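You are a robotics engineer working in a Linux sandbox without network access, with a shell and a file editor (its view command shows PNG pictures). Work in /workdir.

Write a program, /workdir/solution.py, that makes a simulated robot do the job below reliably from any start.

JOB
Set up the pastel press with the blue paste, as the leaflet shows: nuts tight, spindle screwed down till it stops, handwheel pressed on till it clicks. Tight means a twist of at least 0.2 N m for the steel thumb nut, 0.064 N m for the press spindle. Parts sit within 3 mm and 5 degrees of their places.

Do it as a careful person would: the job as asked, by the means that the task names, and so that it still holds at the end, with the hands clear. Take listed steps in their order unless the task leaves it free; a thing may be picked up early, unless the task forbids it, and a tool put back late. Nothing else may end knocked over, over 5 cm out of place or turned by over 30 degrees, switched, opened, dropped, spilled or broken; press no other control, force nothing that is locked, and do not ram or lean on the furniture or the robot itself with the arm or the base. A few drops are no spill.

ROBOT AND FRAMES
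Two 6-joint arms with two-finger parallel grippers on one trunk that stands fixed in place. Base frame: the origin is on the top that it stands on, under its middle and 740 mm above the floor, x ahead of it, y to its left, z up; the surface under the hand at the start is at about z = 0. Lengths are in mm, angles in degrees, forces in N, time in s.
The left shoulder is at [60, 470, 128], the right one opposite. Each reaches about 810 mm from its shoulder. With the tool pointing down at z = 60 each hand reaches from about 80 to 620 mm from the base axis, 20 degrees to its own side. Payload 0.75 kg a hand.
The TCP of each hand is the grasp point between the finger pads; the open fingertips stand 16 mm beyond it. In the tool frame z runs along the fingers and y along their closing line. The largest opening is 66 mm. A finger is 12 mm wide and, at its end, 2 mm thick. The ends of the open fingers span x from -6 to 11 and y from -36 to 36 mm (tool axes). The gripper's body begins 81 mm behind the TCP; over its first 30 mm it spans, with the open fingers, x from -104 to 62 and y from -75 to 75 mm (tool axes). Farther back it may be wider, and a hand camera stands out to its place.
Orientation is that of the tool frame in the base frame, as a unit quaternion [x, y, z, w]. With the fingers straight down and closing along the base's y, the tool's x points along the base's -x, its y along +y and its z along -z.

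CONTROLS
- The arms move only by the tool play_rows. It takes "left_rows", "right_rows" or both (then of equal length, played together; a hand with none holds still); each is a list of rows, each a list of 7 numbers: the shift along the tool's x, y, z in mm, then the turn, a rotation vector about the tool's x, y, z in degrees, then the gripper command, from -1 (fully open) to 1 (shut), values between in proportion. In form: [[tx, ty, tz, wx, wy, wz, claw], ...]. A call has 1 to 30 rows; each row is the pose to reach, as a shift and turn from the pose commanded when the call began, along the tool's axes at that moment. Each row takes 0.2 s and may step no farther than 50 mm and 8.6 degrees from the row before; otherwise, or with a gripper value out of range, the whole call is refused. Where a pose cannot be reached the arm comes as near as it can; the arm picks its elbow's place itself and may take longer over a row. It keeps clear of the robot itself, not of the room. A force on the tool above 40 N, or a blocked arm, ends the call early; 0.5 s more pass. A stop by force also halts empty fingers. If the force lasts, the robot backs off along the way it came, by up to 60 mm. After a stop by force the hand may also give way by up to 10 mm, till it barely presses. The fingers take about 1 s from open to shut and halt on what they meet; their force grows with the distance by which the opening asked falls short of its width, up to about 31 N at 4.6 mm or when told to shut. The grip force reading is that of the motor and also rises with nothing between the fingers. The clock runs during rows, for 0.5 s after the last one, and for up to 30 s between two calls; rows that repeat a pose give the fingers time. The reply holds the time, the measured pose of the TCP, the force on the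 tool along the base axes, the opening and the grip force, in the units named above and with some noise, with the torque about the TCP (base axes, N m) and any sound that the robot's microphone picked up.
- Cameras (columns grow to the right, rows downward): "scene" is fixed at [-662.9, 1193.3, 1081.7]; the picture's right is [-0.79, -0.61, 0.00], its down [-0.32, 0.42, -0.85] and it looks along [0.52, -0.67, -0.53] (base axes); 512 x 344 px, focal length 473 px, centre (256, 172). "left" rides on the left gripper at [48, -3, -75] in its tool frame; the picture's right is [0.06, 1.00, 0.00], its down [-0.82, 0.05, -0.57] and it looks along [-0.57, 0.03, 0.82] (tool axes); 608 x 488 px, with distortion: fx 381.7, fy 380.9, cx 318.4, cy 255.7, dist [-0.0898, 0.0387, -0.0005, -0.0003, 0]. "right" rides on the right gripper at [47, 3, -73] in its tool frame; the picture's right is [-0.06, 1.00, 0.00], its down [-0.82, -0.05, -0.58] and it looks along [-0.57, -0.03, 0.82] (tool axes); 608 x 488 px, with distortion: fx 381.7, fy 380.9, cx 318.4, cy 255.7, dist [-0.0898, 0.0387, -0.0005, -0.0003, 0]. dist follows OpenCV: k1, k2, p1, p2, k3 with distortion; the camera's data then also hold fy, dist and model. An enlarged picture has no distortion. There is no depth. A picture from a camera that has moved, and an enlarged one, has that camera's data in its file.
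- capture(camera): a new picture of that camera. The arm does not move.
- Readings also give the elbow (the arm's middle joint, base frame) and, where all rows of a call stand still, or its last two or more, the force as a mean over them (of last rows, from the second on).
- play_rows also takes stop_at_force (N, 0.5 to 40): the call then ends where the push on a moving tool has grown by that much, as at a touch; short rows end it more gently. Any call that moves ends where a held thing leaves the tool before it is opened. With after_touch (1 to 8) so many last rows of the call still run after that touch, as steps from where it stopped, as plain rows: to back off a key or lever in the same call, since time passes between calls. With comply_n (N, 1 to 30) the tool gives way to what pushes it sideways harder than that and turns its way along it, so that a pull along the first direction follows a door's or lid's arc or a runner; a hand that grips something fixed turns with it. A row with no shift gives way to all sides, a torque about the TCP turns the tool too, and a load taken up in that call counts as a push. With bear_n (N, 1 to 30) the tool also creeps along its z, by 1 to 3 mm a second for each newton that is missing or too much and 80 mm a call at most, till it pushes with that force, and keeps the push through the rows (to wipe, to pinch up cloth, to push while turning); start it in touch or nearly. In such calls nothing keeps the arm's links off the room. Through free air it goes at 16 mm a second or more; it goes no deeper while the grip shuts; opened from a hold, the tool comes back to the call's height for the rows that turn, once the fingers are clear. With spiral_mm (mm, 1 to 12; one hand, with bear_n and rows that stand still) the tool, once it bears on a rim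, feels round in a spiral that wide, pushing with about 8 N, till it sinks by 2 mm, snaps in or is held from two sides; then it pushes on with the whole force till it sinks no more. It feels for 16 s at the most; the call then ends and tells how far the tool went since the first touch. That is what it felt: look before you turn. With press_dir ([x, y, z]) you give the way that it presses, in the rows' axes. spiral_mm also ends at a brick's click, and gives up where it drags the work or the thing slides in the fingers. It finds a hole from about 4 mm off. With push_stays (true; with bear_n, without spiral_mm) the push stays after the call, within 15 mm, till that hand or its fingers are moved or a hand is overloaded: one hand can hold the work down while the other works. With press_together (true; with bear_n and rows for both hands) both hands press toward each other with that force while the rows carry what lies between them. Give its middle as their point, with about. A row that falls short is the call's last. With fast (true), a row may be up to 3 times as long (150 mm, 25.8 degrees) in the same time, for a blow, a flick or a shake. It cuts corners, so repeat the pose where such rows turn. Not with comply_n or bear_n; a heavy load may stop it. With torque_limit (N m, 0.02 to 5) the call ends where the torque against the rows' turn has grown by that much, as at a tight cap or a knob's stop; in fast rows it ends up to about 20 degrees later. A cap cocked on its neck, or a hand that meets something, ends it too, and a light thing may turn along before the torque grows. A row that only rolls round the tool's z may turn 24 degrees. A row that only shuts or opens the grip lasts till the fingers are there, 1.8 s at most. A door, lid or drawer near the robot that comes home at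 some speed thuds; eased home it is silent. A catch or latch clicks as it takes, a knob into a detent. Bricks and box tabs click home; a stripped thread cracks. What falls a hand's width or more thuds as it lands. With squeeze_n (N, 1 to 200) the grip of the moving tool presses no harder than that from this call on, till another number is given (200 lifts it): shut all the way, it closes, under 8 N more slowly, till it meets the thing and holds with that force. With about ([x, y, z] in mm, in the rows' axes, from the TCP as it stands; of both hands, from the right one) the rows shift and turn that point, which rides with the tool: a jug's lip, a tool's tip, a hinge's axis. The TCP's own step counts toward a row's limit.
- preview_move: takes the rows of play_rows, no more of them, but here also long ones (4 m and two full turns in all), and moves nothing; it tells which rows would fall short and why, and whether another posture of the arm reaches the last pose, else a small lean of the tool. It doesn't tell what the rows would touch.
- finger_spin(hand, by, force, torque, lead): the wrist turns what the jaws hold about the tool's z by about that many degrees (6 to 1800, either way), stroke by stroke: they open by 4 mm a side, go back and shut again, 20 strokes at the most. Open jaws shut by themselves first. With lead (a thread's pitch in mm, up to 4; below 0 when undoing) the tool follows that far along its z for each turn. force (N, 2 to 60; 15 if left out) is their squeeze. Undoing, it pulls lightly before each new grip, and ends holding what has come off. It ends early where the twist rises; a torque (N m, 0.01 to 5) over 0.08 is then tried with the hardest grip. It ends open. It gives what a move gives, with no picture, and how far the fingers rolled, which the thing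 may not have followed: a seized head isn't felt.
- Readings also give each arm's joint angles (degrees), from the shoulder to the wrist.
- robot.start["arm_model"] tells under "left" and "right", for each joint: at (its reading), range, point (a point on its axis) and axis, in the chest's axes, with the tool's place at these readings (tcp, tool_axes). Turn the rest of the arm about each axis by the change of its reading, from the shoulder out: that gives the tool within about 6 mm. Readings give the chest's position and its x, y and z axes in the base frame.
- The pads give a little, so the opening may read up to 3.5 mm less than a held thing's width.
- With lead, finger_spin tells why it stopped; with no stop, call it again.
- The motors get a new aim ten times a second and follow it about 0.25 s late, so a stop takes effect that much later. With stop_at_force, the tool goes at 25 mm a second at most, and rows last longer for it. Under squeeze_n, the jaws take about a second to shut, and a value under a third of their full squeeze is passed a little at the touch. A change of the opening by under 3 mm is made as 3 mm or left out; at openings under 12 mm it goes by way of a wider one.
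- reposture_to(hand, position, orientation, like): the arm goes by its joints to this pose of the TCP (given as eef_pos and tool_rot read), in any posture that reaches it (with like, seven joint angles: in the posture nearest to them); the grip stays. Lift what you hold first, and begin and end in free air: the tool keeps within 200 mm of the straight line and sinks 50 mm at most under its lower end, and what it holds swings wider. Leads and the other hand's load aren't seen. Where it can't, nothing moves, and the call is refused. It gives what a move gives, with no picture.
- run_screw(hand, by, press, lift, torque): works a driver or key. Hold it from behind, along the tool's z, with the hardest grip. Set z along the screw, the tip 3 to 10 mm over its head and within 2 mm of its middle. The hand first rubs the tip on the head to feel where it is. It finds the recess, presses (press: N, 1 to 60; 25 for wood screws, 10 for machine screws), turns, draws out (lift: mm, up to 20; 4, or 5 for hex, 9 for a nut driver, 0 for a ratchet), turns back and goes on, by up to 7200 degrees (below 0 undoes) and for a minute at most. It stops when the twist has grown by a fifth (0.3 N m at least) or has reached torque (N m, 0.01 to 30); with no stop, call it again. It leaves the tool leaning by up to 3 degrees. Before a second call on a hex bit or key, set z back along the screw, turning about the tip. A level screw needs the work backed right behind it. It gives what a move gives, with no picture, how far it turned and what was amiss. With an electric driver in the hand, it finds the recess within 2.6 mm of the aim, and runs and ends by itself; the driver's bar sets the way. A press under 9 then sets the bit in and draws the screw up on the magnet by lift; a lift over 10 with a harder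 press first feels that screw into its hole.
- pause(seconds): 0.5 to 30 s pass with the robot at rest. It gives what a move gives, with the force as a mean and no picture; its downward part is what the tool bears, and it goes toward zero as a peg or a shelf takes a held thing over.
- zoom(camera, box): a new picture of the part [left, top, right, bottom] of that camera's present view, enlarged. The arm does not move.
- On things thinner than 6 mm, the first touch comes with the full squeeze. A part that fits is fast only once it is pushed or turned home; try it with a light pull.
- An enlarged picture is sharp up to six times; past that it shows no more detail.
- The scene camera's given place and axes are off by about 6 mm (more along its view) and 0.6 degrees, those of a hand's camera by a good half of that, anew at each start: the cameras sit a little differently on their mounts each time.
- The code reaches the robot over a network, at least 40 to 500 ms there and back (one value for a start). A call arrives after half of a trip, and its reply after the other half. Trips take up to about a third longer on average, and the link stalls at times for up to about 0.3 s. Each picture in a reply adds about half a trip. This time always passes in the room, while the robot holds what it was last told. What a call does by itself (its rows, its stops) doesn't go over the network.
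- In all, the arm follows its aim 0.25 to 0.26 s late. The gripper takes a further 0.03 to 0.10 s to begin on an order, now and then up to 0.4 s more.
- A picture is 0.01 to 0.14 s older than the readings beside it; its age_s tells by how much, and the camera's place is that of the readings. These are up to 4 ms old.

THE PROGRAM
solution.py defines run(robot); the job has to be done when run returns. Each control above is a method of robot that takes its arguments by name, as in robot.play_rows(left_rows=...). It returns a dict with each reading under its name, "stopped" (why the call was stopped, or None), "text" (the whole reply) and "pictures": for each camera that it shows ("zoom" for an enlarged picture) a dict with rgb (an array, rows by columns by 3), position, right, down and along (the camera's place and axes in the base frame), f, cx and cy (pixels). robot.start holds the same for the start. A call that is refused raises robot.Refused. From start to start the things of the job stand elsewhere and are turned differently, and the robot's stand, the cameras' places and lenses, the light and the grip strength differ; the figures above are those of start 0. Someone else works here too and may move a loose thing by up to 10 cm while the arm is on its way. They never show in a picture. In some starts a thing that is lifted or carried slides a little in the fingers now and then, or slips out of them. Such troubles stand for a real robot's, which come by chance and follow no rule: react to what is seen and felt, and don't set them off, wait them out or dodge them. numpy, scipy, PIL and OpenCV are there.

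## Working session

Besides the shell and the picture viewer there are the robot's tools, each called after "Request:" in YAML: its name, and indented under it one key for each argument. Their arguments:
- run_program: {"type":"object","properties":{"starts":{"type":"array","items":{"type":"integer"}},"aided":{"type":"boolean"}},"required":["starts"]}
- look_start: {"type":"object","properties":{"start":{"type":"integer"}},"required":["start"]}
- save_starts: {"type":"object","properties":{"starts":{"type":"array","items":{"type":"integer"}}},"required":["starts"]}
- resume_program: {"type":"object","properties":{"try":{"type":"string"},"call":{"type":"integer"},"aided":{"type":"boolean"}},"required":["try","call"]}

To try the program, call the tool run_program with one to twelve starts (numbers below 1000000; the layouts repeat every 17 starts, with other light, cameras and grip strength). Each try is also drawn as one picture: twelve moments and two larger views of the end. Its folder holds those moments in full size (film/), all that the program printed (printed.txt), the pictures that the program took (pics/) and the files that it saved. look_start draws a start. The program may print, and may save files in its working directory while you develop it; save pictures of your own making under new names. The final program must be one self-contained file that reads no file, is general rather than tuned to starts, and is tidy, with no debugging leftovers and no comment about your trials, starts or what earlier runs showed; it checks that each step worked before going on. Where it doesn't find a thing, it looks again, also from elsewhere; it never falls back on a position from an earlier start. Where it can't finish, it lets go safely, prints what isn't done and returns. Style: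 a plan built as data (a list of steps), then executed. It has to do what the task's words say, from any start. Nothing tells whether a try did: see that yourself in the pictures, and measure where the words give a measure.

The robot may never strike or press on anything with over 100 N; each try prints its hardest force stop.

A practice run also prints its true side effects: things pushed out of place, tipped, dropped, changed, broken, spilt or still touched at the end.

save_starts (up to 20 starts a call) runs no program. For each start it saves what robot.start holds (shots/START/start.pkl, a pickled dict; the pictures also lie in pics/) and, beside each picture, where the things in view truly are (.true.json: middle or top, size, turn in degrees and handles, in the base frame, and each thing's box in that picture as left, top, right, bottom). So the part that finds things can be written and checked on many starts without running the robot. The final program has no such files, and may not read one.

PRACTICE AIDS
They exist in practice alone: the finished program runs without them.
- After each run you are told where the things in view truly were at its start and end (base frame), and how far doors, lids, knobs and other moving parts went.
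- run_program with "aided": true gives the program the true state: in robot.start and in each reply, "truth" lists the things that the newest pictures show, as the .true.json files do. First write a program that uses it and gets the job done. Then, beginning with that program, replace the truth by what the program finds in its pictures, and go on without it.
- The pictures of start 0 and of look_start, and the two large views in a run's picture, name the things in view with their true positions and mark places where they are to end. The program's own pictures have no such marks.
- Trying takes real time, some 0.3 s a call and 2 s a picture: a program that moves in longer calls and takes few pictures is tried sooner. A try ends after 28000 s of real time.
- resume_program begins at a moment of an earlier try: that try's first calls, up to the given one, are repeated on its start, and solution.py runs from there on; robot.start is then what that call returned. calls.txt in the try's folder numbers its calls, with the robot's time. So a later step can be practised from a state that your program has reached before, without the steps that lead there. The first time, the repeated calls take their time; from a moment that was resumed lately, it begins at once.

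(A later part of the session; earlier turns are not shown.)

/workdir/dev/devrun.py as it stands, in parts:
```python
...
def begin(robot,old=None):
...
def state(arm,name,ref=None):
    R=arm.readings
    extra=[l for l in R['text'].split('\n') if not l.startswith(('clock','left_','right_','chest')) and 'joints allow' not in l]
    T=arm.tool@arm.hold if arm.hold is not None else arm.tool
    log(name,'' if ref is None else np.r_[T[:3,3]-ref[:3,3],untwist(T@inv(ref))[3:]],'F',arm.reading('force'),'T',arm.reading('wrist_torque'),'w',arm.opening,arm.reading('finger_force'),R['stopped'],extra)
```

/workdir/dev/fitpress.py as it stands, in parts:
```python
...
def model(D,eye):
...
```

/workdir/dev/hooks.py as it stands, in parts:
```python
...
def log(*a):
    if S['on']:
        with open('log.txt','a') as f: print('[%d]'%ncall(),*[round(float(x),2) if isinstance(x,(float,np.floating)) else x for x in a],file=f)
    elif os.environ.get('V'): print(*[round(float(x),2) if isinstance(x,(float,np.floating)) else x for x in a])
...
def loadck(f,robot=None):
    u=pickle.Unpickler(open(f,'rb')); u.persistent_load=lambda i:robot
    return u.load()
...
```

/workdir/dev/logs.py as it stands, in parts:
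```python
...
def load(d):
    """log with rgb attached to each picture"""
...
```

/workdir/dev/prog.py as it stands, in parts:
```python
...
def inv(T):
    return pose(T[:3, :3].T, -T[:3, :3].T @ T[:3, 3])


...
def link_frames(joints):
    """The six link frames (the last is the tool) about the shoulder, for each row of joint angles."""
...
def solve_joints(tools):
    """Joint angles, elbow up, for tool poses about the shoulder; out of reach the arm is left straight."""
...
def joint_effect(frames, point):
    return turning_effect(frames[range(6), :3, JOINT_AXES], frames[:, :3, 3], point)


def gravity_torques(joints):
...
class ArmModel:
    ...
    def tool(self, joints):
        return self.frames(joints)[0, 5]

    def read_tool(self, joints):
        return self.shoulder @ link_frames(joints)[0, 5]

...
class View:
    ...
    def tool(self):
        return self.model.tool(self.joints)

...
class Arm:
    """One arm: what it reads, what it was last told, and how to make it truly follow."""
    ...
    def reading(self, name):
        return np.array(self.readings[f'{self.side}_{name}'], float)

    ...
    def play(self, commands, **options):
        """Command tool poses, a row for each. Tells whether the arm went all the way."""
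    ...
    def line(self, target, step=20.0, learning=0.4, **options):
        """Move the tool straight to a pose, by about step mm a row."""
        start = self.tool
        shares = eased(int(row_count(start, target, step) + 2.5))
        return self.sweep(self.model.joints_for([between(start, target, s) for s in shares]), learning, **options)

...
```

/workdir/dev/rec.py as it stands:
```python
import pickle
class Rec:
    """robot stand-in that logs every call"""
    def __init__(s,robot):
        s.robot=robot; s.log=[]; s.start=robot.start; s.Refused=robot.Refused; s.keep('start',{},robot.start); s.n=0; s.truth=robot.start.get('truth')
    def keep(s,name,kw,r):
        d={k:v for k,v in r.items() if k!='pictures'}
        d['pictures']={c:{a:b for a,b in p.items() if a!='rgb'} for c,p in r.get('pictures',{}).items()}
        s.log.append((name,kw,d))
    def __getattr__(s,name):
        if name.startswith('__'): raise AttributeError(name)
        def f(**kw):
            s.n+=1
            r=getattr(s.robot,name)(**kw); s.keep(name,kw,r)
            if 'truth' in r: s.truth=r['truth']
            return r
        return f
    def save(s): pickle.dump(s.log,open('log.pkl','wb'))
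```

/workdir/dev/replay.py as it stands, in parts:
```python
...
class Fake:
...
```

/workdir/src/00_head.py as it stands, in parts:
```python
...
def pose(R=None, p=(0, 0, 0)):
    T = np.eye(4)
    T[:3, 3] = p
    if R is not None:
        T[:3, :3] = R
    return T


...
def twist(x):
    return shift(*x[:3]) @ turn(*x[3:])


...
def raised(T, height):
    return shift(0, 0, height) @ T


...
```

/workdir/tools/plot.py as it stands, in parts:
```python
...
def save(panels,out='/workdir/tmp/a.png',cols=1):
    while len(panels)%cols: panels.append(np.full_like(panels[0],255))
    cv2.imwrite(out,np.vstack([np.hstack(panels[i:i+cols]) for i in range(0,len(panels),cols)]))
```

```bash
cd /workdir; grep -v route runs/019_start3/log.txt | cut -c1-170
```

```text
[68] restored /workdir/runs/018_start3/ck/0068_138.5_283.9_470.7_330.1_286.6_-469.7_330.1.pkl 0.46
[68] STEP tray left 6.56 0.0
[70] sight tray 1.0 160 [-1.03 -1.05 -2.28  0.04  0.01  0.13]
[72] sight tray 0.99 206 [-0.    0.21 -1.43  0.04 -0.03 -0.01]
[73] at grasp [0.52 0.57 0.14] [-0.26 -0.45  0.57] [-0.4  0.   2.7]
[74] gripped 50.4 32.8 [ 0.7 -1.2 12.9] None
[75] lifted 50.4 [ 0.5  0.  -5. ] None
[77] hover [-0.15  2.35 19.73 -0.02  0.   -0.27] [-73.58  40.75  60.9   -2.75  76.95 -71.13] [-2.8  6.1 -0.9]
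[78] held tray 0.88 296 [ 0.85  0.13  0.48 -0.03  0.37 -0.01] slid 0.95 [ 6.19  2.61 11.48 -0.11  0.96  0.  ]
[78] sight press 0.98 151 [-0.25  0.03  0.41 -0.03 -0.2   0.01]
[78] TRUTH catch tray [207.0, -48.0, 40.0] yaw 90.0 tilt 1 [31.0, 48.0] {}
[79] 8 above [ 0.18 -1.77  7.74 -0.03  0.28  0.21] F [-3.4  7.8 -0.5] T [-0.12 -0.02  0.01] w 50.1 31.7 None []
[80] 3 above [ 2.02 -0.86  2.18  0.01 -0.21  0.13] F [ 3.3 -7.6 -0.3] T [ 0.11  0.06 -0.03] w 50.1 31.9 None []
[81] [0.54 1.42 0.28]
[81] settled [-0.54  0.06 -1.42  0.19 -0.18  0.1 ] F [ 2.1 -7.3 -1.5] T [0.09 0.03 0.  ] w 50.1 31.9 None []
[82] CHECKPOINT entry tray 165.7
[83] slid [-1.64  1.43  4.97 -0.26 -0.05  0.02] F [-4.3  8.6 -1.3] T [-0.05 -0.05  0.03] w 50.1 31.8 None []
[84] down [-0.54  0.65  2.16 -0.37 -0.06  0.12] F [-1.8  4.1  0.3] T [0.14 0.06 0.05] w 50.1 32.2 None []
[85] held tray 0.61 237 [-0.01  0.03 -0.13  0.   -0.02  0.03] slid 0.84 [-3.84 -0.01 -0.15 -0.08 -0.29  0.1 ]
[85] TRUTH catch tray [245.0, -52.0, 29.0] yaw 90.0 tilt 0 [20.0, 37.0] {}
[86] opened [-41.94   0.91   1.32  -0.19  -0.43  -0.25] F [-3.1  7.2 -0.2] T [0.07 0.05 0.01] w 59.1 0.1 None []
[93] regripped [-46.28   0.11  -1.6   -0.1   -0.02  -0.02] F [ 1.8 -5.9  0.5] T [0.03 0.04 0.02] w 50.4 32.6 None []
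[94] slide -3 [-7.5   0.24  1.43  0.13  0.12 -0.07] F [-5.   8.  -1.6] T [-0.08 -0.01  0.  ] w 50.4 32.4 None []
[95] TRUTH catch tray [284.0, -50.0, 19.0] yaw 92.0 tilt 0 [11.0, 28.0] {}
[96] slide 2 [-7.43 -0.39  1.31  0.39  0.58 -0.22] F [-7.3 11.2 -0.2] T [-0.08 -0.05  0.09] w 50.4 32.9 None []
[97] TRUTH catch tray [284.0, -51.0, 19.0] yaw 92.0 tilt 1 [11.0, 28.0] {}
[98] slide 6 [-7.53 -0.39  0.7   0.57  0.73 -0.24] F [-12.4  13.2   1.9] T [0.1  0.04 0.18] w 50.4 32.7 None []
[99] TRUTH catch tray [284.0, -51.0, 19.0] yaw 92.0 tilt 1 [11.0, 28.0] {}
[101] left  F [ 0.1  0.7 -3.1] T [-0.12  0.02 -0.01] w 60.4 0.0 None []
[102] TRUTH catch tray [284.0, -51.0, 16.0] yaw 92.0 tilt 0 [8.0, 24.0] {}
[103] CHECKPOINT done tray 188.4
[103] STEP die left 39.2 58.0
[105] sight die 0.94 364 [ 0.11 -0.67  0.29 -0.01  0.03 -0.01]
[107] sight die 0.94 469 [-0.44 -0.25  0.3  -0.04  0.02  0.  ]
[108] at grasp [0.87 0.46 0.08] [ 0.76 -0.51 -0.35] [ 0.5 -1.5  1.9]
[109] gripped 38.9 32.8 [-0.9  0.8  3.3] None
[110] lifted 38.9 [ 0.7 -0.2 -6.1] None
[111] hover [-1.41  2.27 15.94 -0.04  0.5   0.21] [ -81.47   40.     69.92   58.32   71.93 -101.02] [-1.4  7.5 -2.7]
[112] held die 0.84 674 [-0.05  0.18 -1.58  0.01  0.08 -0.01] slid 0.84 [-0.03  0.17 -1.59  0.01  0.1  -0.01]
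[112] sight press 0.91 303 [-0.12  0.19 -0.13  0.03 -0.08 -0.03]
[112] TRUTH brass die [308.0, -48.0, 83.0] yaw 46.0 tilt 1 [66.0, 99.0] {}
[113] 8 above [ 0.39 -1.16  9.75  0.04 -0.21 -0.2 ] F [-0.7  5.3 -1.3] T [0.03 0.05 0.08] w 38.9 33.1 None []
[114] 3 above [ 0.29 -1.14  5.2  -0.44 -0.08 -0.06] F [-0.2 -0.8 -0.6] T [0.08 0.05 0.05] w 38.9 33.4 None []
[115] [0.5  1.38 0.17]
[115] settled [-0.07  0.49  1.62 -0.17 -0.   -0.05] F [ 0.1 -2.7 -2.1] T [ 0.08 -0.01  0.09] w 38.9 32.7 None []
[116] CHECKPOINT entry die 211.6
[117] entered [ 0.4   0.98 -7.82  0.15 -0.27  0.19] F [-0.8  4.9 -2.3] T [0.01 0.05 0.07] w 38.9 33.0 None []
[118] seated [ 0.37  0.11  0.32 -0.15 -0.26  0.3 ] F [-1.4 -1.2  1.7] T [0.1  0.08 0.11] w 38.9 33.0 None []
[119] held die 0.86 671 [-0.06 -0.02  0.2  -0.   -0.05 -0.  ] slid 0.86 [-0.07 -0.02  0.2  -0.   -0.05 -0.01]
[119] TRUTH brass die [310.0, -50.0, 54.0] yaw 46.0 tilt 0 [38.0, 70.0] {}
[120] opened [ 0.92 -0.02  0.45 -0.13 -0.45  0.25] F [0.8 2.1 0.2] T [-0.02  0.09 -0.03] w 48.8 0.0 None []
[121] left  F [ 0.2 -3.2 -1.7] T [-0.09 -0.03 -0.16] w 48.8 0.0 None []
[122] TRUTH brass die [311.0, -50.0, 54.0] yaw 46.0 tilt 0 [38.0, 70.0] {}
[123] CHECKPOINT done die 220.8
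[123] STEP barrel left 15.56 10.0
[125] sight barrel 0.82 154 [-0.32 -0.16  0.92  0.01 -0.    0.01]
[127] sight barrel 0.81 189 [-0.22 -1.4   0.62  0.   -0.01 -0.01]
[129] at grasp [0.49 0.94 0.44] [-0.31 -0.11 -1.01] [1.2 0.5 2.1]
[130] gripped 49.6 32.7 [-0.3  0.   5.8] None
[131] lifted 49.6 [ 0.   1.  -5.9] None
[133] hover [-0.18  1.91 16.54  0.26 -0.07  0.2 ] [ -62.37   40.01   44.19   -6.06   85.27 -156.54] [-5.3  8.9 -6.2]
[134] held barrel 0.9 332 [-0.58  0.17 -1.55  0.1   0.07  0.02] slid 0.91 [-0.56  0.14 -1.56  0.16  0.08  0.03]
[134] sight press 0.87 190 [-0.27  0.42 -0.52  0.08  0.06  0.01]
[134] TRUTH steel barrel [310.0, -48.0, 123.0] yaw 34.0 tilt 0 [88.0, 158.0] {}
[135] 8 above [ 1.17 -0.86 10.57 -0.27 -0.04  0.21] F [ 0.6 -1.2  0. ] T [0.11 0.05 0.01] w 49.6 33.3 None []
[136] 3 above [-0.43 -0.28 -0.23  0.11  0.14 -0.14] F [ 4.3 -7.6 -1.7] T [ 0.09  0.08 -0.01] w 49.6 31.9 None []
[138] [0.56 1.08 0.6 ]
[138] settled [ 0.53 -0.2   4.08  0.25  0.13 -0.52] F [-3.8  8.5 -5.6] T [-0.04 -0.04 -0.01] w 49.6 32.7 None []
[139] CHECKPOINT entry barrel 255.0
[140] entered [ 1.93 -2.67  0.29 -0.87 -0.3   0.25] F [ 4.5 -8.9  4.2] T [ 0.18  0.09 -0.02] w 49.6 32.9 None []
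[141] seated [ 2.5  -8.08 10.26 -2.05 -0.82  0.14] F [  6.5 -10.1  13.9] T [0.1  0.24 0.03] w 49.6 32.9 None []
[142] held barrel 0.39 331 [ 1.13 -0.05 -0.14  0.02 -0.07  0.  ] slid 0.88 [ 0.31 -0.07 -0.19 -0.12 -7.39 -0.03]
[142] TRUTH steel barrel [312.0, -55.0, 104.0] yaw 34.0 tilt 5 [66.0, 141.0] {}
[143] opened [-0.32  2.79  4.1   6.27  0.41 -0.23] F [-0.5  1.5  1.1] T [-0.06 -0.03  0.03] w 59.5 0.1 None []
[144] left  F [ 0.4  0.3 -2.7] T [-0.05 -0.09 -0.01] w 59.5 0.0 None []
[145] TRUTH steel barrel [310.0, -50.0, 93.0] yaw 38.0 tilt 0 [58.0, 128.0] {}
[146] CHECKPOINT done barrel 264.0
[146] STEP slug right 9.23 10.0
[149] sight slug 0.8 174 [-0.08 -0.03 -0.09  0.03 -0.05 -0.  ]
[151] sight slug 0.82 224 [-0.28 -0.04  0.12  0.03 -0.06  0.  ]
[152] at grasp [0.69 0.41 0.4 ] [0.57 0.47 0.31] [0.3 0.6 2.4]
[153] gripped 37.4 4.7 [-2.3 -3.2  3.7] None
[154] lifted 37.4 [-0.9 -1.8 -3. ] None
[155] hover [ 1.18  0.35 13.58 -0.37  0.06  0.08] [59.89 19.22 71.6  -0.29 78.37 -2.67] [4.2 6.  0.4]
[156] held slug 0.88 302 [-0.58 -0.08 -2.02 -0.01  0.27  0.  ] slid 0.89 [-0.56 -0.08 -2.01 -0.03  0.37  0.  ]
[156] sight press 0.91 150 [-0.11 -0.29  0.32 -0.06 -0.03  0.01]
[156] TRUTH blue paste slug [311.0, -49.0, 166.0] yaw 143.0 tilt 1 [143.0, 190.0] {}
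[157] 8 above [-0.55  0.86  8.44 -0.11  0.21  0.14] F [2.7 5.4 0.7] T [-0.12  0.01  0.01] w 37.4 5.1 None []
[158] 3 above [ 0.94 -0.56  3.02  0.19 -0.39 -0.26] F [4.3 4.7 1. ] T [-0.08  0.08 -0.03] w 37.4 4.3 None []
[162] [0.06 1.17 0.36]
[162] settled [ 0.06  0.02  4.17  0.12 -0.14 -0.31] F [-2.6 -5.1 -3.2] T [ 0.1  -0.1  -0.03] w 37.4 4.8 None []
[163] CHECKPOINT entry slug 294.7
[164] entered [ 0.82  1.96 -2.79  0.54 -0.16  0.26] F [0.  1.  3.5] T [-0.12  0.05  0.02] w 37.4 5.4 None []
[165] seated [ 1.1   1.73  0.76  0.42 -0.01  0.07] F [1.1 1.9 0.9] T [-0.11  0.04  0.02] w 37.4 4.5 None []
[166] held slug 0.47 298 [-0.28 -0.08  0.78 -0.02  0.02  0.  ] slid 0.67 [-0.1  -0.08  0.11 -0.22  3.25  0.04]
[166] TRUTH blue paste slug [310.0, -49.0, 121.0] yaw 142.0 tilt 3 [97.0, 145.0] {}
[167] opened [-1.05  0.81 28.63 -2.21  1.77  0.24] F [-0.9  0.6  5.1] T [-0.16  0.03 -0.02] w 47.2 0.0 None []
[168] left  F [-0.7  0.4 -3. ] T [ 0.1  -0.02 -0.02] w 47.2 0.1 None []
[169] TRUTH blue paste slug [309.0, -50.0, 93.0] yaw 139.0 tilt 0 [70.0, 116.0] {}
[170] CHECKPOINT done slug 303.9
[170] STEP piston left 13.3 20.0
[173] sight piston 0.71 164 [-0.95  0.29  1.17  0.04  0.05  0.04]
[175] sight piston 0.7 205 [ 0.1  -0.22  0.68  0.05  0.07  0.  ]
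[176] at grasp [0.78 0.9  0.09] [-0.38 -0.28  1.09] [-4.7  2.9  0.4]
[177] gripped 20.6 32.8 [-3.7  3.1 -0.4] None
[178] lifted 20.6 [-0.6 -0.5 -4.1] None
[179] hover [ 0.8  -1.15 23.26 -0.83 -0.58 -0.02] [-60.95  30.62  54.83 -10.35  73.74  25.95] [ 0.1 -0.8  1.4]
[180] held piston 0.62 221 [-0.63  0.12 -1.2   0.05  0.08 -0.02] slid 0.73 [-1.23  0.08 -0.66  0.01  1.98 -0.  ]
[180] sight press 0.83 112 [-0.2  -0.17  0.11  0.03 -0.04  0.01]
[180] TRUTH white piston [311.0, -51.0, 168.0] yaw 75.0 tilt 1 [151.0, 184.0] {}
[181] 8 above [ 0.05 -0.08 -1.41  1.15  0.4  -0.21] F [ 4.3 -7.8  1.7] T [ 0.09  0.01 -0.02] w 20.6 32.9 None []
[182] 3 above [ 0.16 -0.15 -0.35  0.01  0.28  0.18] F [ 4.6 -8.2 -0.1] T [ 0.09  0.04 -0.06] w 20.6 32.8 None []
[185] [0.17 0.67 0.41]
[185] settled [-0.16 -0.07  3.67  0.02  0.28  0.3 ] F [-2.1  4.8 -2.2] T [-0.02  0.   -0.02] w 20.6 32.9 None []
[186] CHECKPOINT entry piston 332.4
[187] entered [ 0.44 -0.55 -7.66 -0.1  -0.08 -0.08] F [ 1.6 -4.4 -0.2] T [ 0.09  0.01 -0.01] w 20.6 33.7 None []
[188] seated [ 0.74 -2.07  0.37 -0.58 -0.31 -0.15] F [ 1.9 -1.4  4.4] T [-0.03 -0.06  0.05] w 20.6 33.0 None []
[189] held piston 0.54 219 [-0.32  0.18  0.89 -0.01 -0.11  0.  ] slid 0.56 [-0.45  0.1   1.19  0.   -1.12 -0.  ]
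[189] TRUTH white piston [311.0, -51.0, 132.0] yaw 75.0 tilt 0 [116.0, 148.0] {}
[190] opened [ 0.39 -2.73 -0.47 -0.57 -0.42 -0.29] F [ 1.8 -1.5  0.3] T [-0.06 -0.03 -0.01] w 31.5 0.1 None []
[191] left  F [-0.3 -0.6 -2.9] T [-0.13  0.    0.  ] w 31.5 0.0 None []
[192] TRUTH white piston [311.0, -51.0, 132.0] yaw 75.0 tilt 0 [116.0, 148.0] {}
[193] CHECKPOINT done piston 340.6
[193] STEP yoke right 1.67 0.0
[196] sight yoke 0.84 307 [-0.09  0.36 -0.77  0.04  0.   -0.11]
[198] sight yoke 0.87 390 [-0.09 -0.06 -0.95  0.06  0.   -0.04]
[199] at grasp [0.31 0.09 0.09] [ 0.28 -0.12 -0.09] [1.6 0.7 2.6]
[200] gripped 33.4 32.9 [3.3 0.3 8.5] None
[201] lifted 33.4 [ 0.2 -0.6 -4.5] None
[203] hover [ 1.26  1.13 12.37 -0.21  0.08 -0.03] [59.77 28.21 52.27 -0.25 98.6  57.31] [4.7 7.7 0.6]
[204] held yoke 0.82 548 [-0.18 -0.08 -0.92 -0.   -0.14 -0.3 ] slid 0.82 [-0.75 -0.09 -0.82 -0.11  0.04 -0.31]
[204] sight press 0.79 241 [-0.18 -0.2   0.26 -0.    0.01 -0.03]
[204] TRUTH red yoke [311.0, -49.0, 208.0] yaw 0.0 tilt 0 [197.0, 219.0] {}
[205] 8 above [-0.73 -0.61  8.01 -0.21  0.18  0.26] F [5.1 7.9 0.2] T [-0.14  0.06  0.01] w 33.4 33.5 None []
[206] 3 above [-0.42 -0.14  2.96 -0.04  0.09 -0.18] F [5.1 7.5 0.7] T [-0.08  0.08 -0.01] w 33.4 33.5 None []
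[206] [0.44 0.04 0.21]
[206] settled [-0.42 -0.14  2.96 -0.04  0.09 -0.18] F [5.1 7.5 0.7] T [-0.08  0.08 -0.01] w 33.4 33.5 None []
[207] CHECKPOINT entry yoke 369.6
[208] entered [-0.17  0.17 -5.83  0.12 -0.04 -0.24] F [4.6 8.1 0.9] T [-0.1   0.09  0.  ] w 33.4 32.9 None []
[209] seated [-0.34 -0.01 -2.19  0.07 -0.03 -0.25] F [ 5.1  6.3 -0.1] T [-0.08  0.08 -0.01] w 33.4 33.1 None []
[210] held yoke 0.82 549 [-0.01  0.   -0.01 -0.01 -0.01 -0.02] slid 0.82 [-0.02  0.01  0.    0.   -0.01 -0.02]
[210] TRUTH red yoke [309.0, -50.0, 165.0] yaw 0.0 tilt 0 [154.0, 176.0] {}
[211] opened [-0.31 -0.39  1.37  0.44 -0.28 -0.19] F [ 2.1  3.7 -0.2] T [ 0.03 -0.03  0.03] w 43.5 0.1 None []
[212] left  F [-3.4 -6.8 -4.4] T [ 0.1  -0.01 -0.03] w 43.5 0.0 None []
[213] TRUTH red yoke [309.0, -50.0, 159.0] yaw 0.0 tilt 0 [148.0, 170.0] {}
[214] CHECKPOINT done yoke 378.7
[214] STEP nut right 8.75 10.0
[216] sight nut 1.0 92 [-0.05  0.03  1.32  0.   -0.02 -0.  ]
[218] sight nut 0.91 120 [-0.39  0.08  1.73  0.01 -0.01 -0.  ]
[223] at grasp [0.82 0.69 0.42] [ 0.81 -0.42 -0.56] [-5.8 -5.3 -0.3]
[224] gripped 25.5 33.2 [-5.3 -5.5 -0.3] None
[225] lifted 25.5 [-0.6 -0.3 -2.6] None
[226] hover [ 1.97  2.33 15.02  0.25 -0.2  -0.21] [ 55.45  24.81  57.81   1.12 105.86   5.44] [5.8 6.2 1.9]
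[227] held nut 0.94 165 [ 0.16 -0.06 -0.88  0.01  0.01  0.  ] slid 0.95 [ 0.22 -0.06 -0.95  0.05  0.26  0.01]
[227] sight press 0.97 221 [-0.05 -0.12  0.39  0.04 -0.09 -0.02]
[227] TRUTH steel thumb nut [312.0, -105.0, 206.0] yaw 86.0 tilt 0 [199.0, 214.0] {}
[227] TRUTH steel thumb nut [351.0, -339.0, 8.0] yaw 120.0 tilt 0 [0.0, 15.0] {}
[228] 8 above [-0.26 -1.16  8.71  0.03 -0.04 -0.24] F [4.7 6.5 2.6] T [-0.08  0.07  0.01] w 25.5 33.1 None []
[229] 3 above [-0.36 -0.54  4.57  0.07 -0.05  0.01] F [1.7 1.8 1.8] T [-0.05  0.11 -0.03] w 25.5 32.5 None []
[230] [0.51 0.99 0.34]
[230] settled [ 0.12  0.49  3.99  0.28 -0.2   0.01] F [0.8 1.  1.4] T [-0.09  0.12  0.  ] w 25.5 32.8 None []
[231] CHECKPOINT entry nut 406.5
[232] entered [ 0.34 -0.1  -5.18 -0.06 -0.1   0.23] F [ 3.1  1.8 12.1] T [-0.13  0.13 -0.03] w 25.3 33.0 None []
[233] seated [ 0.41 -0.13  8.79  0.42 -0.4   0.12] F [3.3 3.8 7.5] T [-0.13  0.03 -0.04] w 25.3 33.0 None []
[234] held nut 0.87 163 [ 0.28 -0.05  0.13  0.    0.03  0.  ] slid 0.89 [ 0.46 -0.04 -0.03  0.    1.07  0.  ]
[234] TRUTH steel thumb nut [310.0, -108.0, 185.0] yaw 89.0 tilt 0 [177.0, 193.0] {}
[234] TRUTH steel thumb nut [351.0, -339.0, 8.0] yaw 120.0 tilt 0 [0.0, 15.0] {}
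[235] CHECKPOINT on stud 411.0
```

```bash
cd /workdir && cat > dev/aims.py <<'E'
from replay import *
import hooks,glob
def aims(d):
    """per play_rows call: number, side, aim joints (all rows), joints before, joints after, joint torques"""
    L=pickle.load(open(d+'/log.pkl','rb')); n=len(open(d+'/calls.txt').read().strip().split('\n')); base=n-(len(L)-1)
    t=open(d+'/log.txt').readline() if os.path.exists(d+'/log.txt') else ''
    if 'restored' in t: arms=hooks.loadck(t.split()[2]).arms; readings=arms[0].readings; readings.update(L[0][2])
    else:
        f=Fake(); f.start=pickle.load(open('/workdir/shots/0/start.pkl','rb')); readings=dict(L[0][2]); arms=[Arm(s,f,readings) for s in ('left','right')]
    out=[]
    for i,(name,kw,r) in enumerate(L):
        if name in('capture','zoom','start','preview_move'): continue
        side=kw.get('hand') or ('left' if 'left_rows' in kw else 'right'); a=arms[side=='right']; q0=a.joints; t0=readings['clock']
        readings.update(r)
        if name=='reposture_to': a.command=pose(Rotation.from_quat(kw['orientation']).as_matrix(),kw['position'])
        if name=='play_rows':
            C=np.array([a.command]+[a.command@twist(row[:6]) for row in kw[side+'_rows']]); a.command=C[-1]
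            if r['stopped']: a.command=a.model.read_tool(a.joints); continue
            q=a.joints; F=link_frames(q)[0]; J=joint_effect(F,F[5,:3,3])
            tau=-(np.degrees(J[:3]).T@a.reading('force')/1000+J[3:].T@a.reading('wrist_torque'))
            out.append(dict(n=base+i,side=side,aim=solve_joints(inv(a.model.shoulder)@C),q0=q0,q=q,tau=tau,w=a.opening,dt=r['clock']-t0))
    return out
if __name__=='__main__':
    for o in aims(glob.glob('/workdir/runs/%s*'%sys.argv[1])[0]):
        if int(sys.argv[2])<=o['n']<=int(sys.argv[3]): print(o['n'],o['side'][0],'%2d'%(len(o['aim'])-1),'dq',' '.join('%6.2f'%x for x in np.clip(o['q']-o['q0'],-9,9)),' aim-q',' '.join('%5.2f'%x for x in o['aim'][-1]-o['q']),' tau',' '.join('%5.2f'%x for x in o['tau']),' g',gravity_torques(o['q'])[0,1:3])
E
cd dev && python3 aims.py 019 110 232
```

```text
110 l  6 dq   0.09  -4.64  -0.64  -2.07   2.74   5.83  aim-q  0.04 -2.44 -0.56  0.41  0.45  0.01  tau -0.11 -1.83 -0.94  0.55  0.83  0.01  g [5.33 2.53]
111 l 15 dq   9.00   9.00  -9.00  -0.85   0.83   9.00  aim-q  0.07 -0.45 -1.08  1.03  0.09  0.08  tau -1.20 -1.73 -2.55  0.95 -1.45  0.02  g [8.68 3.81]
113 l  4 dq   0.08   1.32  -0.47   1.16  -0.54  -0.70  aim-q  0.09 -0.51 -0.78  0.85  0.03 -0.51  tau -1.01 -0.93 -1.60  0.57 -1.03  0.02  g [8.76 3.8 ]
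114 l  3 dq   0.03   0.18   0.51   0.11  -0.52  -1.07  aim-q  0.08 -0.32 -0.22  0.76  0.18 -0.35  tau  0.25 -0.39 -0.10  0.13  0.11 -0.04  g [8.76 3.78]
115 l  1 dq  -0.01   0.09   0.53   0.06  -0.16  -0.31  aim-q  0.03 -1.38 -0.19  0.85  0.11 -0.51  tau  0.51 -1.12 -0.11  0.19  0.48 -0.02  g [8.75 3.76]
117 l  4 dq  -0.06   1.07   0.06   0.50  -0.07  -1.00  aim-q -0.01 -0.59 -0.71  0.50 -0.01 -0.01  tau -0.85 -1.52 -1.85  0.74 -0.87  0.03  g [8.78 3.72]
118 l  3 dq  -0.01   0.43  -0.02   0.13  -0.25  -0.70  aim-q  0.06 -0.40 -0.05  0.59 -0.18 -0.16  tau  0.91  0.87  0.62 -0.07  0.08 -0.02  g [8.8  3.71]
120 l  1 dq  -0.01   0.03   0.00   0.17   0.01  -0.04  aim-q  0.07 -0.43 -0.05  0.43 -0.19 -0.12  tau -0.89  0.01 -0.39  0.07 -0.38 -0.00  g [8.8  3.71]
121 l  8 dq  -4.13  -1.74   0.02  -1.40   4.96   0.43  aim-q -0.21 -3.07 -0.23  0.26  0.09 -0.16  tau  0.72 -0.69  0.32 -0.01  0.86 -0.01  g [8.67 3.7 ]
124 l 26 dq   9.00  -9.00   9.00  -9.00   9.00   9.00  aim-q  0.20 -2.50  0.24  0.05 -0.30 -0.01  tau  0.07  0.25  1.76  0.11  1.06  0.03  g [6.51 3.74]
126 l  6 dq   0.36  -0.20   8.37  -0.74  -8.78   0.12  aim-q  0.12 -0.60  0.29  0.03 -0.34  0.03  tau  0.13  0.57  0.92  0.01  0.27 -0.06  g [6.36 3.62]
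128 l  6 dq  -0.08   1.72   6.11   0.30  -8.13  -0.05  aim-q -0.11 -0.11  0.34  0.12 -0.36 -0.15  tau -0.15  0.66  0.52 -0.03 -0.06  0.01  g [6.34 3.42]
129 l  1 dq  -0.03   0.20   0.63  -0.04  -0.75   0.00  aim-q -0.17 -0.16  0.20  0.13 -0.25 -0.35  tau -0.46  0.74  0.51 -0.20 -0.09 -0.03  g [6.33 3.39]
130 l  1 dq  -0.15   0.12   0.02   0.16  -0.02  -0.21  aim-q -0.01 -0.28  0.18 -0.03 -0.22 -0.14  tau  0.10  2.32  1.41  0.20 -0.12 -0.03  g [6.34 3.39]
131 l  6 dq   0.05  -1.82  -2.43  -0.02   5.42   0.08  aim-q -0.02 -2.72 -1.04  0.02  0.54  0.12  tau -0.23 -2.16 -1.56 -0.09  0.17 -0.00  g [6.26 3.49]
132 l 24 dq  -7.57   2.05  -9.00  -2.78   5.58  -9.00  aim-q -0.12 -0.44 -1.27 -0.18  0.05 -0.28  tau -0.08 -2.19 -2.93 -0.14 -1.30  0.02  g [6.96 3.98]
133 l 23 dq  -0.98   9.00  -9.00  -1.78   2.59  -9.00  aim-q  0.17 -0.71 -0.98 -0.34 -0.19  0.30  tau  0.58 -3.35 -3.85 -0.03 -2.33 -0.04  g [8.95 4.08]
135 l  4 dq   0.13   0.53   0.56  -0.38  -1.41   0.19  aim-q  0.07 -0.80  0.12 -0.28 -0.44  0.44  tau -0.02 -0.15  0.11 -0.00  0.14  0.02  g [9.   4.09]
136 l  4 dq  -0.12   0.04   1.94  -0.04  -1.55   0.36  aim-q -0.16 -2.72 -0.09 -0.05 -0.18  0.29  tau -0.35 -1.17  0.89 -0.07  1.54  0.01  g [9.01 4.09]
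137 l  1 dq   0.00  -0.06  -0.35  -0.02   0.75   0.28  aim-q  0.03 -2.12 -0.92 -0.05  0.06  0.02  tau  0.03 -3.12 -2.79 -0.09 -1.18  0.01  g [9.   4.09]
138 l  1 dq   0.09   0.47  -1.23   0.02   0.57   0.10  aim-q  0.11 -0.82 -0.73 -0.09 -0.05 -0.05  tau -0.12 -3.06 -3.44 -0.24 -1.97 -0.02  g [9.03 4.09]
140 l  5 dq   0.01  -1.26   3.03   0.01  -3.11  -0.51  aim-q -0.19 -2.44  0.43  0.13 -0.37 -0.14  tau -0.11  2.14  3.04  0.11  1.91  0.00  g [8.99 4.11]
141 l  5 dq  -0.17  -0.24   1.00  -0.08  -2.05   0.08  aim-q -0.05 -0.51  0.79  0.20  0.35  0.18  tau -0.93  7.80  6.80  0.26  2.75  0.09  g [8.99 4.13]
143 l  1 dq  -0.02  -0.07   1.29   0.04  -0.15   0.39  aim-q -0.03 -0.44 -0.50  0.16  0.50 -0.21  tau -0.14  0.70  0.14 -0.02 -0.19  0.02  g [8.97 4.12]
144 l  8 dq   0.38  -1.06  -5.80   0.00   7.33  -0.29  aim-q  0.11 -3.32 -0.27  0.02 -0.30 -0.17  tau -0.27 -1.45 -0.83 -0.21 -0.04 -0.03  g [8.85 4.08]
147 l 21 dq   9.00  -9.00   9.00   6.33   9.00   9.00  aim-q  0.20 -1.33  0.20  0.24  0.03  0.45  tau  0.08 -0.07  1.30  0.06  0.92 -0.06  g [2.08 3.78]
148 r 19 dq   9.00   9.00  -9.00  -1.36  -9.00   4.70  aim-q  0.07 -0.39 -0.93  0.05 -0.26  0.11  tau -0.10 -0.95 -2.17 -0.07 -1.86 -0.02  g [9.05 4.1 ]
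150 r  6 dq  -0.16   2.83   3.16   0.21  -6.39   0.04  aim-q -0.21 -0.45  0.05  0.20 -0.41 -0.09  tau -0.13  1.11  0.74  0.02  0.13  0.05  g [9.25 4.11]
152 r  6 dq  -0.22   3.25   2.89   0.05  -6.22  -0.09  aim-q -0.12 -0.20 -0.43 -0.06  0.19 -0.19  tau -0.02  1.41  0.89  0.07  0.15 -0.02  g [9.42 4.07]
153 r  1 dq  -0.02   0.01   0.23  -0.00  -0.13  -0.01  aim-q -0.10 -0.21 -0.66 -0.05  0.32 -0.18  tau  0.01  1.89  0.29  0.02 -0.63 -0.02  g [9.42 4.07]
154 r  6 dq  -0.05  -0.16  -4.54   0.21   5.96  -0.18  aim-q -0.12 -2.98 -0.90 -0.10  0.06 -0.19  tau  0.19 -1.79 -1.33  0.08 -0.40 -0.00  g [9.42 4.08]
155 r 16 dq   4.94  -9.00   9.00   0.85   2.36  -7.23  aim-q  0.13 -2.54  0.07  0.00 -0.38  0.19  tau  0.26 -0.38  1.48  0.12  1.33  0.04  g [7.2 4.1]
157 r  4 dq   0.09  -0.44   2.08   0.24  -2.06  -0.00  aim-q  0.09 -2.80  0.58  0.03 -0.82  0.31  tau -0.19 -0.10  1.39 -0.02  1.10  0.02  g [7.16 4.11]
158 r  3 dq  -0.02  -0.52   1.89  -0.44  -1.93   0.41  aim-q  0.00 -2.48  0.07  0.14 -0.27  0.01  tau  0.69  0.06  1.57  0.23  1.15 -0.03  g [7.11 4.11]
159 r  1 dq   0.05  -0.09   0.21  -0.01  -0.16   0.16  aim-q  0.17 -2.36 -0.15  0.12 -0.09  0.00  tau  0.06 -0.08  1.54  0.00  1.20  0.02  g [7.1  4.11]
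160 r  1 dq   0.11   0.01  -0.01   0.04   0.15   0.05  aim-q  0.14 -1.38 -0.63  0.07 -0.12  0.04  tau -0.09 -1.29 -1.70 -0.05 -0.67  0.01  g [7.1  4.11]
161 r  1 dq   0.02  -0.00  -0.26   0.08   0.34   0.00  aim-q -0.07 -0.48 -0.71  0.02 -0.14 -0.20  tau  0.41 -1.24 -2.19  0.18 -1.10 -0.01  g [7.1  4.11]
162 r  1 dq  -0.14   0.23  -0.41   0.05   0.18  -0.13  aim-q -0.16 -0.49 -0.64  0.04 -0.20 -0.33  tau  0.18 -1.14 -2.17  0.09 -1.11 -0.02  g [7.13 4.11]
164 r  5 dq  -0.10   0.22   1.09   0.31  -1.60  -0.71  aim-q -0.11 -0.38  0.21 -0.01 -0.43  0.02  tau -0.27  1.56  1.25 -0.08  0.18  0.02  g [7.15 4.11]
165 r  9 dq  -0.07   0.82   3.83   0.05  -4.47   0.09  aim-q  0.10 -0.53  0.18 -0.26 -0.43  0.22  tau -0.02  0.29  0.72  0.02  0.35  0.02  g [7.18 4.06]
167 r  1 dq   0.15  -0.03   0.08   0.01  -0.12  -0.01  aim-q -0.06 -0.50  0.10 -0.27 -0.31  0.23  tau -0.51  2.36  1.58 -0.15  0.07 -0.01  g [7.18 4.07]
168 r  8 dq   0.04  -2.67  -4.04  -0.06   6.45  -0.02  aim-q -0.16 -2.12 -1.19  0.04  0.59  0.00  tau -0.37 -1.36 -0.93 -0.19 -0.03 -0.03  g [6.97 4.12]
171 r 19 dq  -9.00  -9.00   9.00   0.09   9.00   2.72  aim-q -0.17 -1.10  0.39 -0.10  0.04  0.09  tau -0.06  0.36  1.09 -0.09  0.55 -0.03  g [2.09 3.77]
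172 l 12 dq  -9.00   9.00   9.00   0.01  -9.00  -4.52  aim-q -0.36 -0.10  0.30  0.24 -0.48 -0.08  tau  0.21  0.87  1.12  0.05  0.33 -0.00  g [5.29 3.98]
174 l  6 dq  -0.37   6.04   1.79   0.78  -7.02  -0.40  aim-q -0.03 -0.15 -0.01 -0.12 -0.54  0.11  tau  0.32  0.56  0.01  0.13 -0.21  0.02  g [5.69 3.73]
176 l  6 dq   0.54   6.67  -0.69  -0.02  -6.26  -0.12  aim-q  0.20 -0.05 -0.56 -0.28 -0.73  0.18  tau  0.37 -0.40 -1.95  0.15 -1.09  0.03  g [6.16 3.51]
177 l  1 dq   0.18   0.15  -0.10  -0.59  -0.06   0.61  aim-q  0.02 -0.20 -0.46  0.31 -0.67 -0.43  tau  0.04 -0.67 -1.94 -0.00 -1.00 -0.01  g [6.18 3.51]
178 l  6 dq   0.19  -3.11  -2.25  -0.43   5.94   0.37  aim-q -0.03 -2.39 -0.79 -0.00 -0.05  0.27  tau  0.33 -1.72 -1.27  0.02 -0.19 -0.02  g [6.05 3.7 ]
179 l 23 dq  -9.00   9.00  -9.00  -9.00   9.00   9.00  aim-q -0.14 -0.25  0.06  0.03 -0.28 -0.11  tau  0.16  0.62  0.51  0.15  0.11  0.03  g [8.38 4.24]
181 l  5 dq   0.27  -0.11   5.06  -1.03  -4.46   1.17  aim-q  0.16 -3.17  0.63 -0.35 -0.84  0.12  tau -0.27  0.51  2.20  0.04  1.70 -0.02  g [8.37 4.24]
182 l  3 dq   0.14  -1.04   1.83  -0.46  -1.86   0.05  aim-q  0.08 -3.12  0.31 -0.12 -0.47  0.16  tau -0.28 -0.57  1.63 -0.00  1.63 -0.04  g [8.3  4.26]
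183 l  1 dq  -0.01  -0.07  -0.43   0.03   0.80  -0.05  aim-q  0.07 -3.12 -0.29 -0.03 -0.35 -0.21  tau -0.08 -1.82 -1.38 -0.18 -0.36 -0.02  g [8.29 4.25]
184 l  1 dq   0.00   0.00  -0.13   0.28  -0.20  -0.28  aim-q  0.09 -1.13 -0.66 -0.29  0.05  0.05  tau -0.24 -0.73 -0.82 -0.13 -0.42  0.02  g [8.29 4.26]
185 l  1 dq  -0.04  -0.02  -0.06  -0.21   0.07   0.03  aim-q -0.23 -1.31 -0.49  0.05 -0.12 -0.10  tau -0.09 -0.99 -1.76 -0.17 -1.10 -0.02  g [8.29 4.26]
187 l  5 dq  -0.03   0.08   2.13  -0.02  -2.34   0.80  aim-q -0.19 -1.53 -0.33 -0.06  0.07  0.13  tau  0.28 -0.37  0.75  0.10  0.75 -0.01  g [8.3  4.26]
188 l  3 dq  -0.03  -0.07   1.01  -0.15  -1.45   0.31  aim-q -0.16 -1.14 -0.16 -0.09  0.27  0.04  tau -0.69  2.51  2.13 -0.04  0.80  0.02  g [8.29 4.26]
190 l  1 dq  -0.10   0.00  -0.01   0.13   0.07   0.01  aim-q -0.06 -1.14 -0.15 -0.23  0.20  0.03  tau -0.55  0.17  0.62 -0.13  0.50 -0.02  g [8.29 4.26]
191 l  8 dq   0.76  -3.70  -1.60  -0.09   5.75   0.08  aim-q  0.11 -3.04 -0.42  0.04 -0.29 -0.18  tau  0.30 -1.53 -0.91  0.06 -0.04  0.00  g [7.97 4.26]
194 l 23 dq   9.00  -9.00   9.00   9.00   9.00  -9.00  aim-q -0.05 -1.52  0.23  0.30  0.09 -0.40  tau  0.11  0.08  1.20  0.10  0.77 -0.04  g [2.09 3.78]
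195 r 15 dq   9.00   9.00  -9.00  -0.36  -9.00  -9.00  aim-q  0.06 -0.40 -0.83  0.09  0.04 -0.05  tau  0.26 -0.20 -0.97  0.09 -0.91 -0.05  g [8.8  3.96]
197 r  6 dq  -0.00   1.57   5.42   0.15  -6.70   0.41  aim-q  0.04 -0.47  0.30  0.22 -0.44  0.29  tau -0.05  0.33  0.22 -0.03 -0.04  0.00  g [8.85 3.9 ]
199 r  6 dq   0.00   2.51   4.79  -0.00  -7.27   0.01  aim-q  0.01 -0.46  0.27  0.06 -0.35  0.34  tau  0.07  1.50  1.16 -0.04  0.26 -0.03  g [8.91 3.79]
200 r  1 dq  -0.00   0.12   0.02  -0.11  -0.00   0.42  aim-q  0.01 -0.59  0.24  0.17 -0.34 -0.08  tau  0.63  4.68  3.10  0.44  0.39  0.02  g [8.91 3.78]
201 r  6 dq   0.01  -1.10  -2.34   0.16   4.75  -0.03  aim-q  0.02 -3.23 -0.86 -0.01  0.29  0.14  tau  0.37 -2.30 -1.20  0.12  0.12 -0.03  g [8.88 3.82]
202 r 16 dq   9.00  -8.62  -9.00   0.36   9.00   9.00  aim-q -0.01 -2.57 -0.21  0.19 -0.12  0.07  tau  0.04 -0.00  1.50  0.02  1.65 -0.00  g [8.23 3.81]
203 r 15 dq   9.00  -5.76   9.00  -0.45  -5.82   9.00  aim-q  0.09 -2.92  0.16  0.03 -0.11  0.17  tau  0.05 -0.57  1.45  0.02  1.72  0.03  g [7.83 3.9 ]
205 r  3 dq   0.04  -0.80   2.31   0.20  -1.39   0.09  aim-q  0.08 -2.96  0.23  0.19 -0.41  0.40  tau  0.20 -0.82  1.39  0.10  1.72  0.01  g [7.77 3.91]
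206 r  3 dq  -0.01  -0.22   1.33   0.01  -1.30   0.43  aim-q  0.02 -2.95  0.21  0.04 -0.49  0.21  tau  0.32 -0.45  1.58  0.10  1.70 -0.01  g [7.77 3.93]
208 r  5 dq  -0.01  -0.26   2.14   0.02  -2.07   0.05  aim-q -0.06 -2.84  0.07  0.04 -0.28 -0.22  tau -0.05 -0.32  1.76 -0.05  1.73 -0.00  g [7.75 3.94]
209 r  8 dq   0.02  -0.27   5.10  -0.02  -4.78   0.01  aim-q -0.11 -2.73 -0.22 -0.00 -0.05 -0.24  tau  0.62 -0.50  1.45  0.22  1.49 -0.01  g [7.74 3.96]
211 r  1 dq  -0.01  -0.46   0.07  -0.02  -0.04  -0.06  aim-q -0.09 -2.27 -0.28  0.02 -0.01 -0.17  tau -0.05 -0.26  0.82  0.00  0.89  0.03  g [7.71 3.96]
212 r  8 dq  -0.02   0.17  -9.00  -0.09   9.00  -0.02  aim-q -0.09 -0.48 -0.58  0.10  0.02  0.10  tau  0.27 -1.33 -2.35  0.06 -1.45 -0.03  g [7.67 3.91]
215 r 16 dq  -9.00   9.00  -7.19   6.80  -1.75  -9.00  aim-q -0.15 -2.74  0.19 -0.10 -0.35 -0.30  tau  0.12  0.99  2.11 -0.10  1.59 -0.03  g [8.97 3.85]
217 r  6 dq   0.50  -0.63   9.00  -0.10  -9.00  -1.06  aim-q  0.15 -1.28  0.17 -0.11 -0.31 -0.10  tau  0.27  0.64  1.19  0.03  0.73 -0.02  g [8.88 3.8 ]
219 r  6 dq   0.68   0.84   6.51  -0.03  -7.69  -0.17  aim-q  0.11 -0.51  0.34  0.28 -0.35 -0.09  tau  0.10  0.97  1.14  0.01  0.44  0.04  g [8.83 3.69]
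220 r  1 dq   0.02   0.04   0.98   0.11  -0.96   0.00  aim-q  0.12 -1.32  0.24  0.19 -0.22 -0.16  tau  0.39  1.08  1.42  0.11  0.67  0.03  g [8.81 3.67]
221 r  1 dq  -0.00  -0.03   0.03   0.14   0.25  -0.22  aim-q  0.03 -1.99 -0.46  0.03  0.08  0.06  tau -0.13  0.26  0.82 -0.12  0.58 -0.03  g [8.81 3.67]
222 r  1 dq   0.00  -0.03   0.06  -0.13   0.01  -0.10  aim-q -0.22 -0.31 -1.02  0.11  0.31  0.11  tau -0.35 -0.35 -1.36 -0.08 -1.02 -0.01  g [8.8  3.67]
223 r  1 dq  -0.04   0.39  -0.80  -0.04   0.28   0.06  aim-q -0.22 -0.36 -0.85  0.11  0.33  0.07  tau -0.19 -0.90 -2.19  0.03 -1.43 -0.03  g [8.84 3.68]
224 r  1 dq  -0.00   0.31  -0.59   0.00   0.66   0.13  aim-q -0.21 -0.68 -0.27  0.11 -0.34 -0.05  tau  0.04 -0.90 -2.14  0.15 -1.40 -0.00  g [8.86 3.68]
225 r  6 dq  -0.12  -1.24  -3.21  -0.00   5.28   0.73  aim-q -0.09 -3.02 -0.50 -0.10 -0.17  0.21  tau -0.06 -1.29 -0.76  0.00  0.05 -0.04  g [8.84 3.74]
226 r 26 dq   9.00  -9.00  -1.09  -5.43   9.00  -9.00  aim-q  0.11 -2.66  0.40 -0.07 -0.16 -0.17  tau  0.58  0.18  1.91  0.18  1.67  0.03  g [7.4  3.78]
228 r  4 dq  -0.02  -1.00   2.99   0.00  -1.74  -0.03  aim-q  0.18 -2.35  0.07 -0.09 -0.07 -0.35  tau  0.10  0.39  1.95  0.02  1.40  0.01  g [7.32 3.79]
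229 r  3 dq   0.07  -0.01   0.80  -0.02  -0.83  -0.20  aim-q  0.18 -0.44  0.05 -0.08 -0.17 -0.35  tau  0.21  0.51  0.80  0.01  0.33 -0.02  g [7.33 3.79]
230 r  1 dq   0.03   0.04   0.02  -0.00  -0.31   0.01  aim-q  0.15 -0.36  0.13 -0.08 -0.09 -0.36  tau  0.05  0.38  0.46 -0.03  0.07  0.00  g [7.33 3.8 ]
232 r  5 dq  -0.01   0.05   1.63  -0.15  -1.39  -0.21  aim-q  0.03 -0.45  0.26  0.07 -0.30 -0.13  tau  0.72  4.99  3.67  0.23  0.09 -0.03  g [7.34 3.8 ]
```

```bash
cd /workdir && cp solution.py tmp/sol_steps.py && cat > solution.py <<'E'
import sys; sys.path.insert(0,'/workdir/dev')
from devrun import *
def run(robot):
    r,f=begin(robot)
    try:
        arm=[a for a in f.arms if a.held][0]
        arm.line(raised(arm.tool,45),8); arm.line(raised(arm.tool,-15),5,0); C=arm.command.copy(); ref=arm.tool@arm.hold
        for name,opt in (('plain',{}),('comply',dict(comply_n=30)),('stop',dict(stop_at_force=40)),('torque',dict(torque_limit=5))):
            P=[]
            for k in range(6):
                arm.play([raised(C,h) for h in (15,30,30,22,14,8,4,0)],**opt); state(arm,name,ref)
            for k in range(3):
                arm.play([C],**opt); state(arm,name+' still',ref)
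            for k in range(4):
                arm.play([raised(C,-2*k-2)],**opt); state(arm,name+' 2mm',ref)
    except Exception: log(traceback.format_exc())
    finally: r.save()
E
```

```text
(no output)
```

Request:
resume_program:
  try: "019_start3"
  call: 139

```text
start 3: the program ran to its end; ended at 344 s after 54 calls; force stops 0; side effects: press barrel is still touched; picture: runs/020_start3/film.png
truly, at the start (base frame, mm): catch tray middle [137.0, 252.0, 8.0], turned -53.0 degrees; brass die middle [189.0, 129.0, 16.0], turned 46.0 degrees; steel barrel middle [287.0, 160.0, 35.0], turned -122.0 degrees; blue paste slug middle [409.0, 13.0, 23.0], turned 131.0 degrees; white piston middle [403.0, 175.0, 16.0], turned 123.0 degrees; red yoke middle [546.0, -236.0, 11.0], turned 61.0 degrees; steel thumb nut middle [422.0, -103.0, 8.0], turned 39.0 degrees; steel thumb nut middle [351.0, -339.0, 8.0], turned 120.0 degrees; press spindle middle [240.0, -235.0, 37.0], turned 68.0 degrees; press leaflet middle [604.0, 204.0, 133.0], turned -93.0 degrees
truly, at the end (base frame, mm): catch tray middle [285.0, -51.0, 16.0], turned 90.0 degrees; brass die middle [310.0, -49.0, 54.0], turned 52.0 degrees; steel barrel middle [313.0, -52.0, 120.0], turned 30.0 degrees; blue paste slug middle [409.0, 13.0, 23.0], turned 131.0 degrees; white piston middle [403.0, 175.0, 16.0], turned 123.0 degrees; red yoke middle [546.0, -236.0, 11.0], turned 61.0 degrees; steel thumb nut middle [422.0, -103.0, 8.0], turned 39.0 degrees; steel thumb nut middle [351.0, -339.0, 8.0], turned 120.0 degrees; black handwheel middle [171.0, -293.0, 9.0], turned 6.0 degrees; press leaflet middle [604.0, 204.0, 133.0], turned -93.0 degrees
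```

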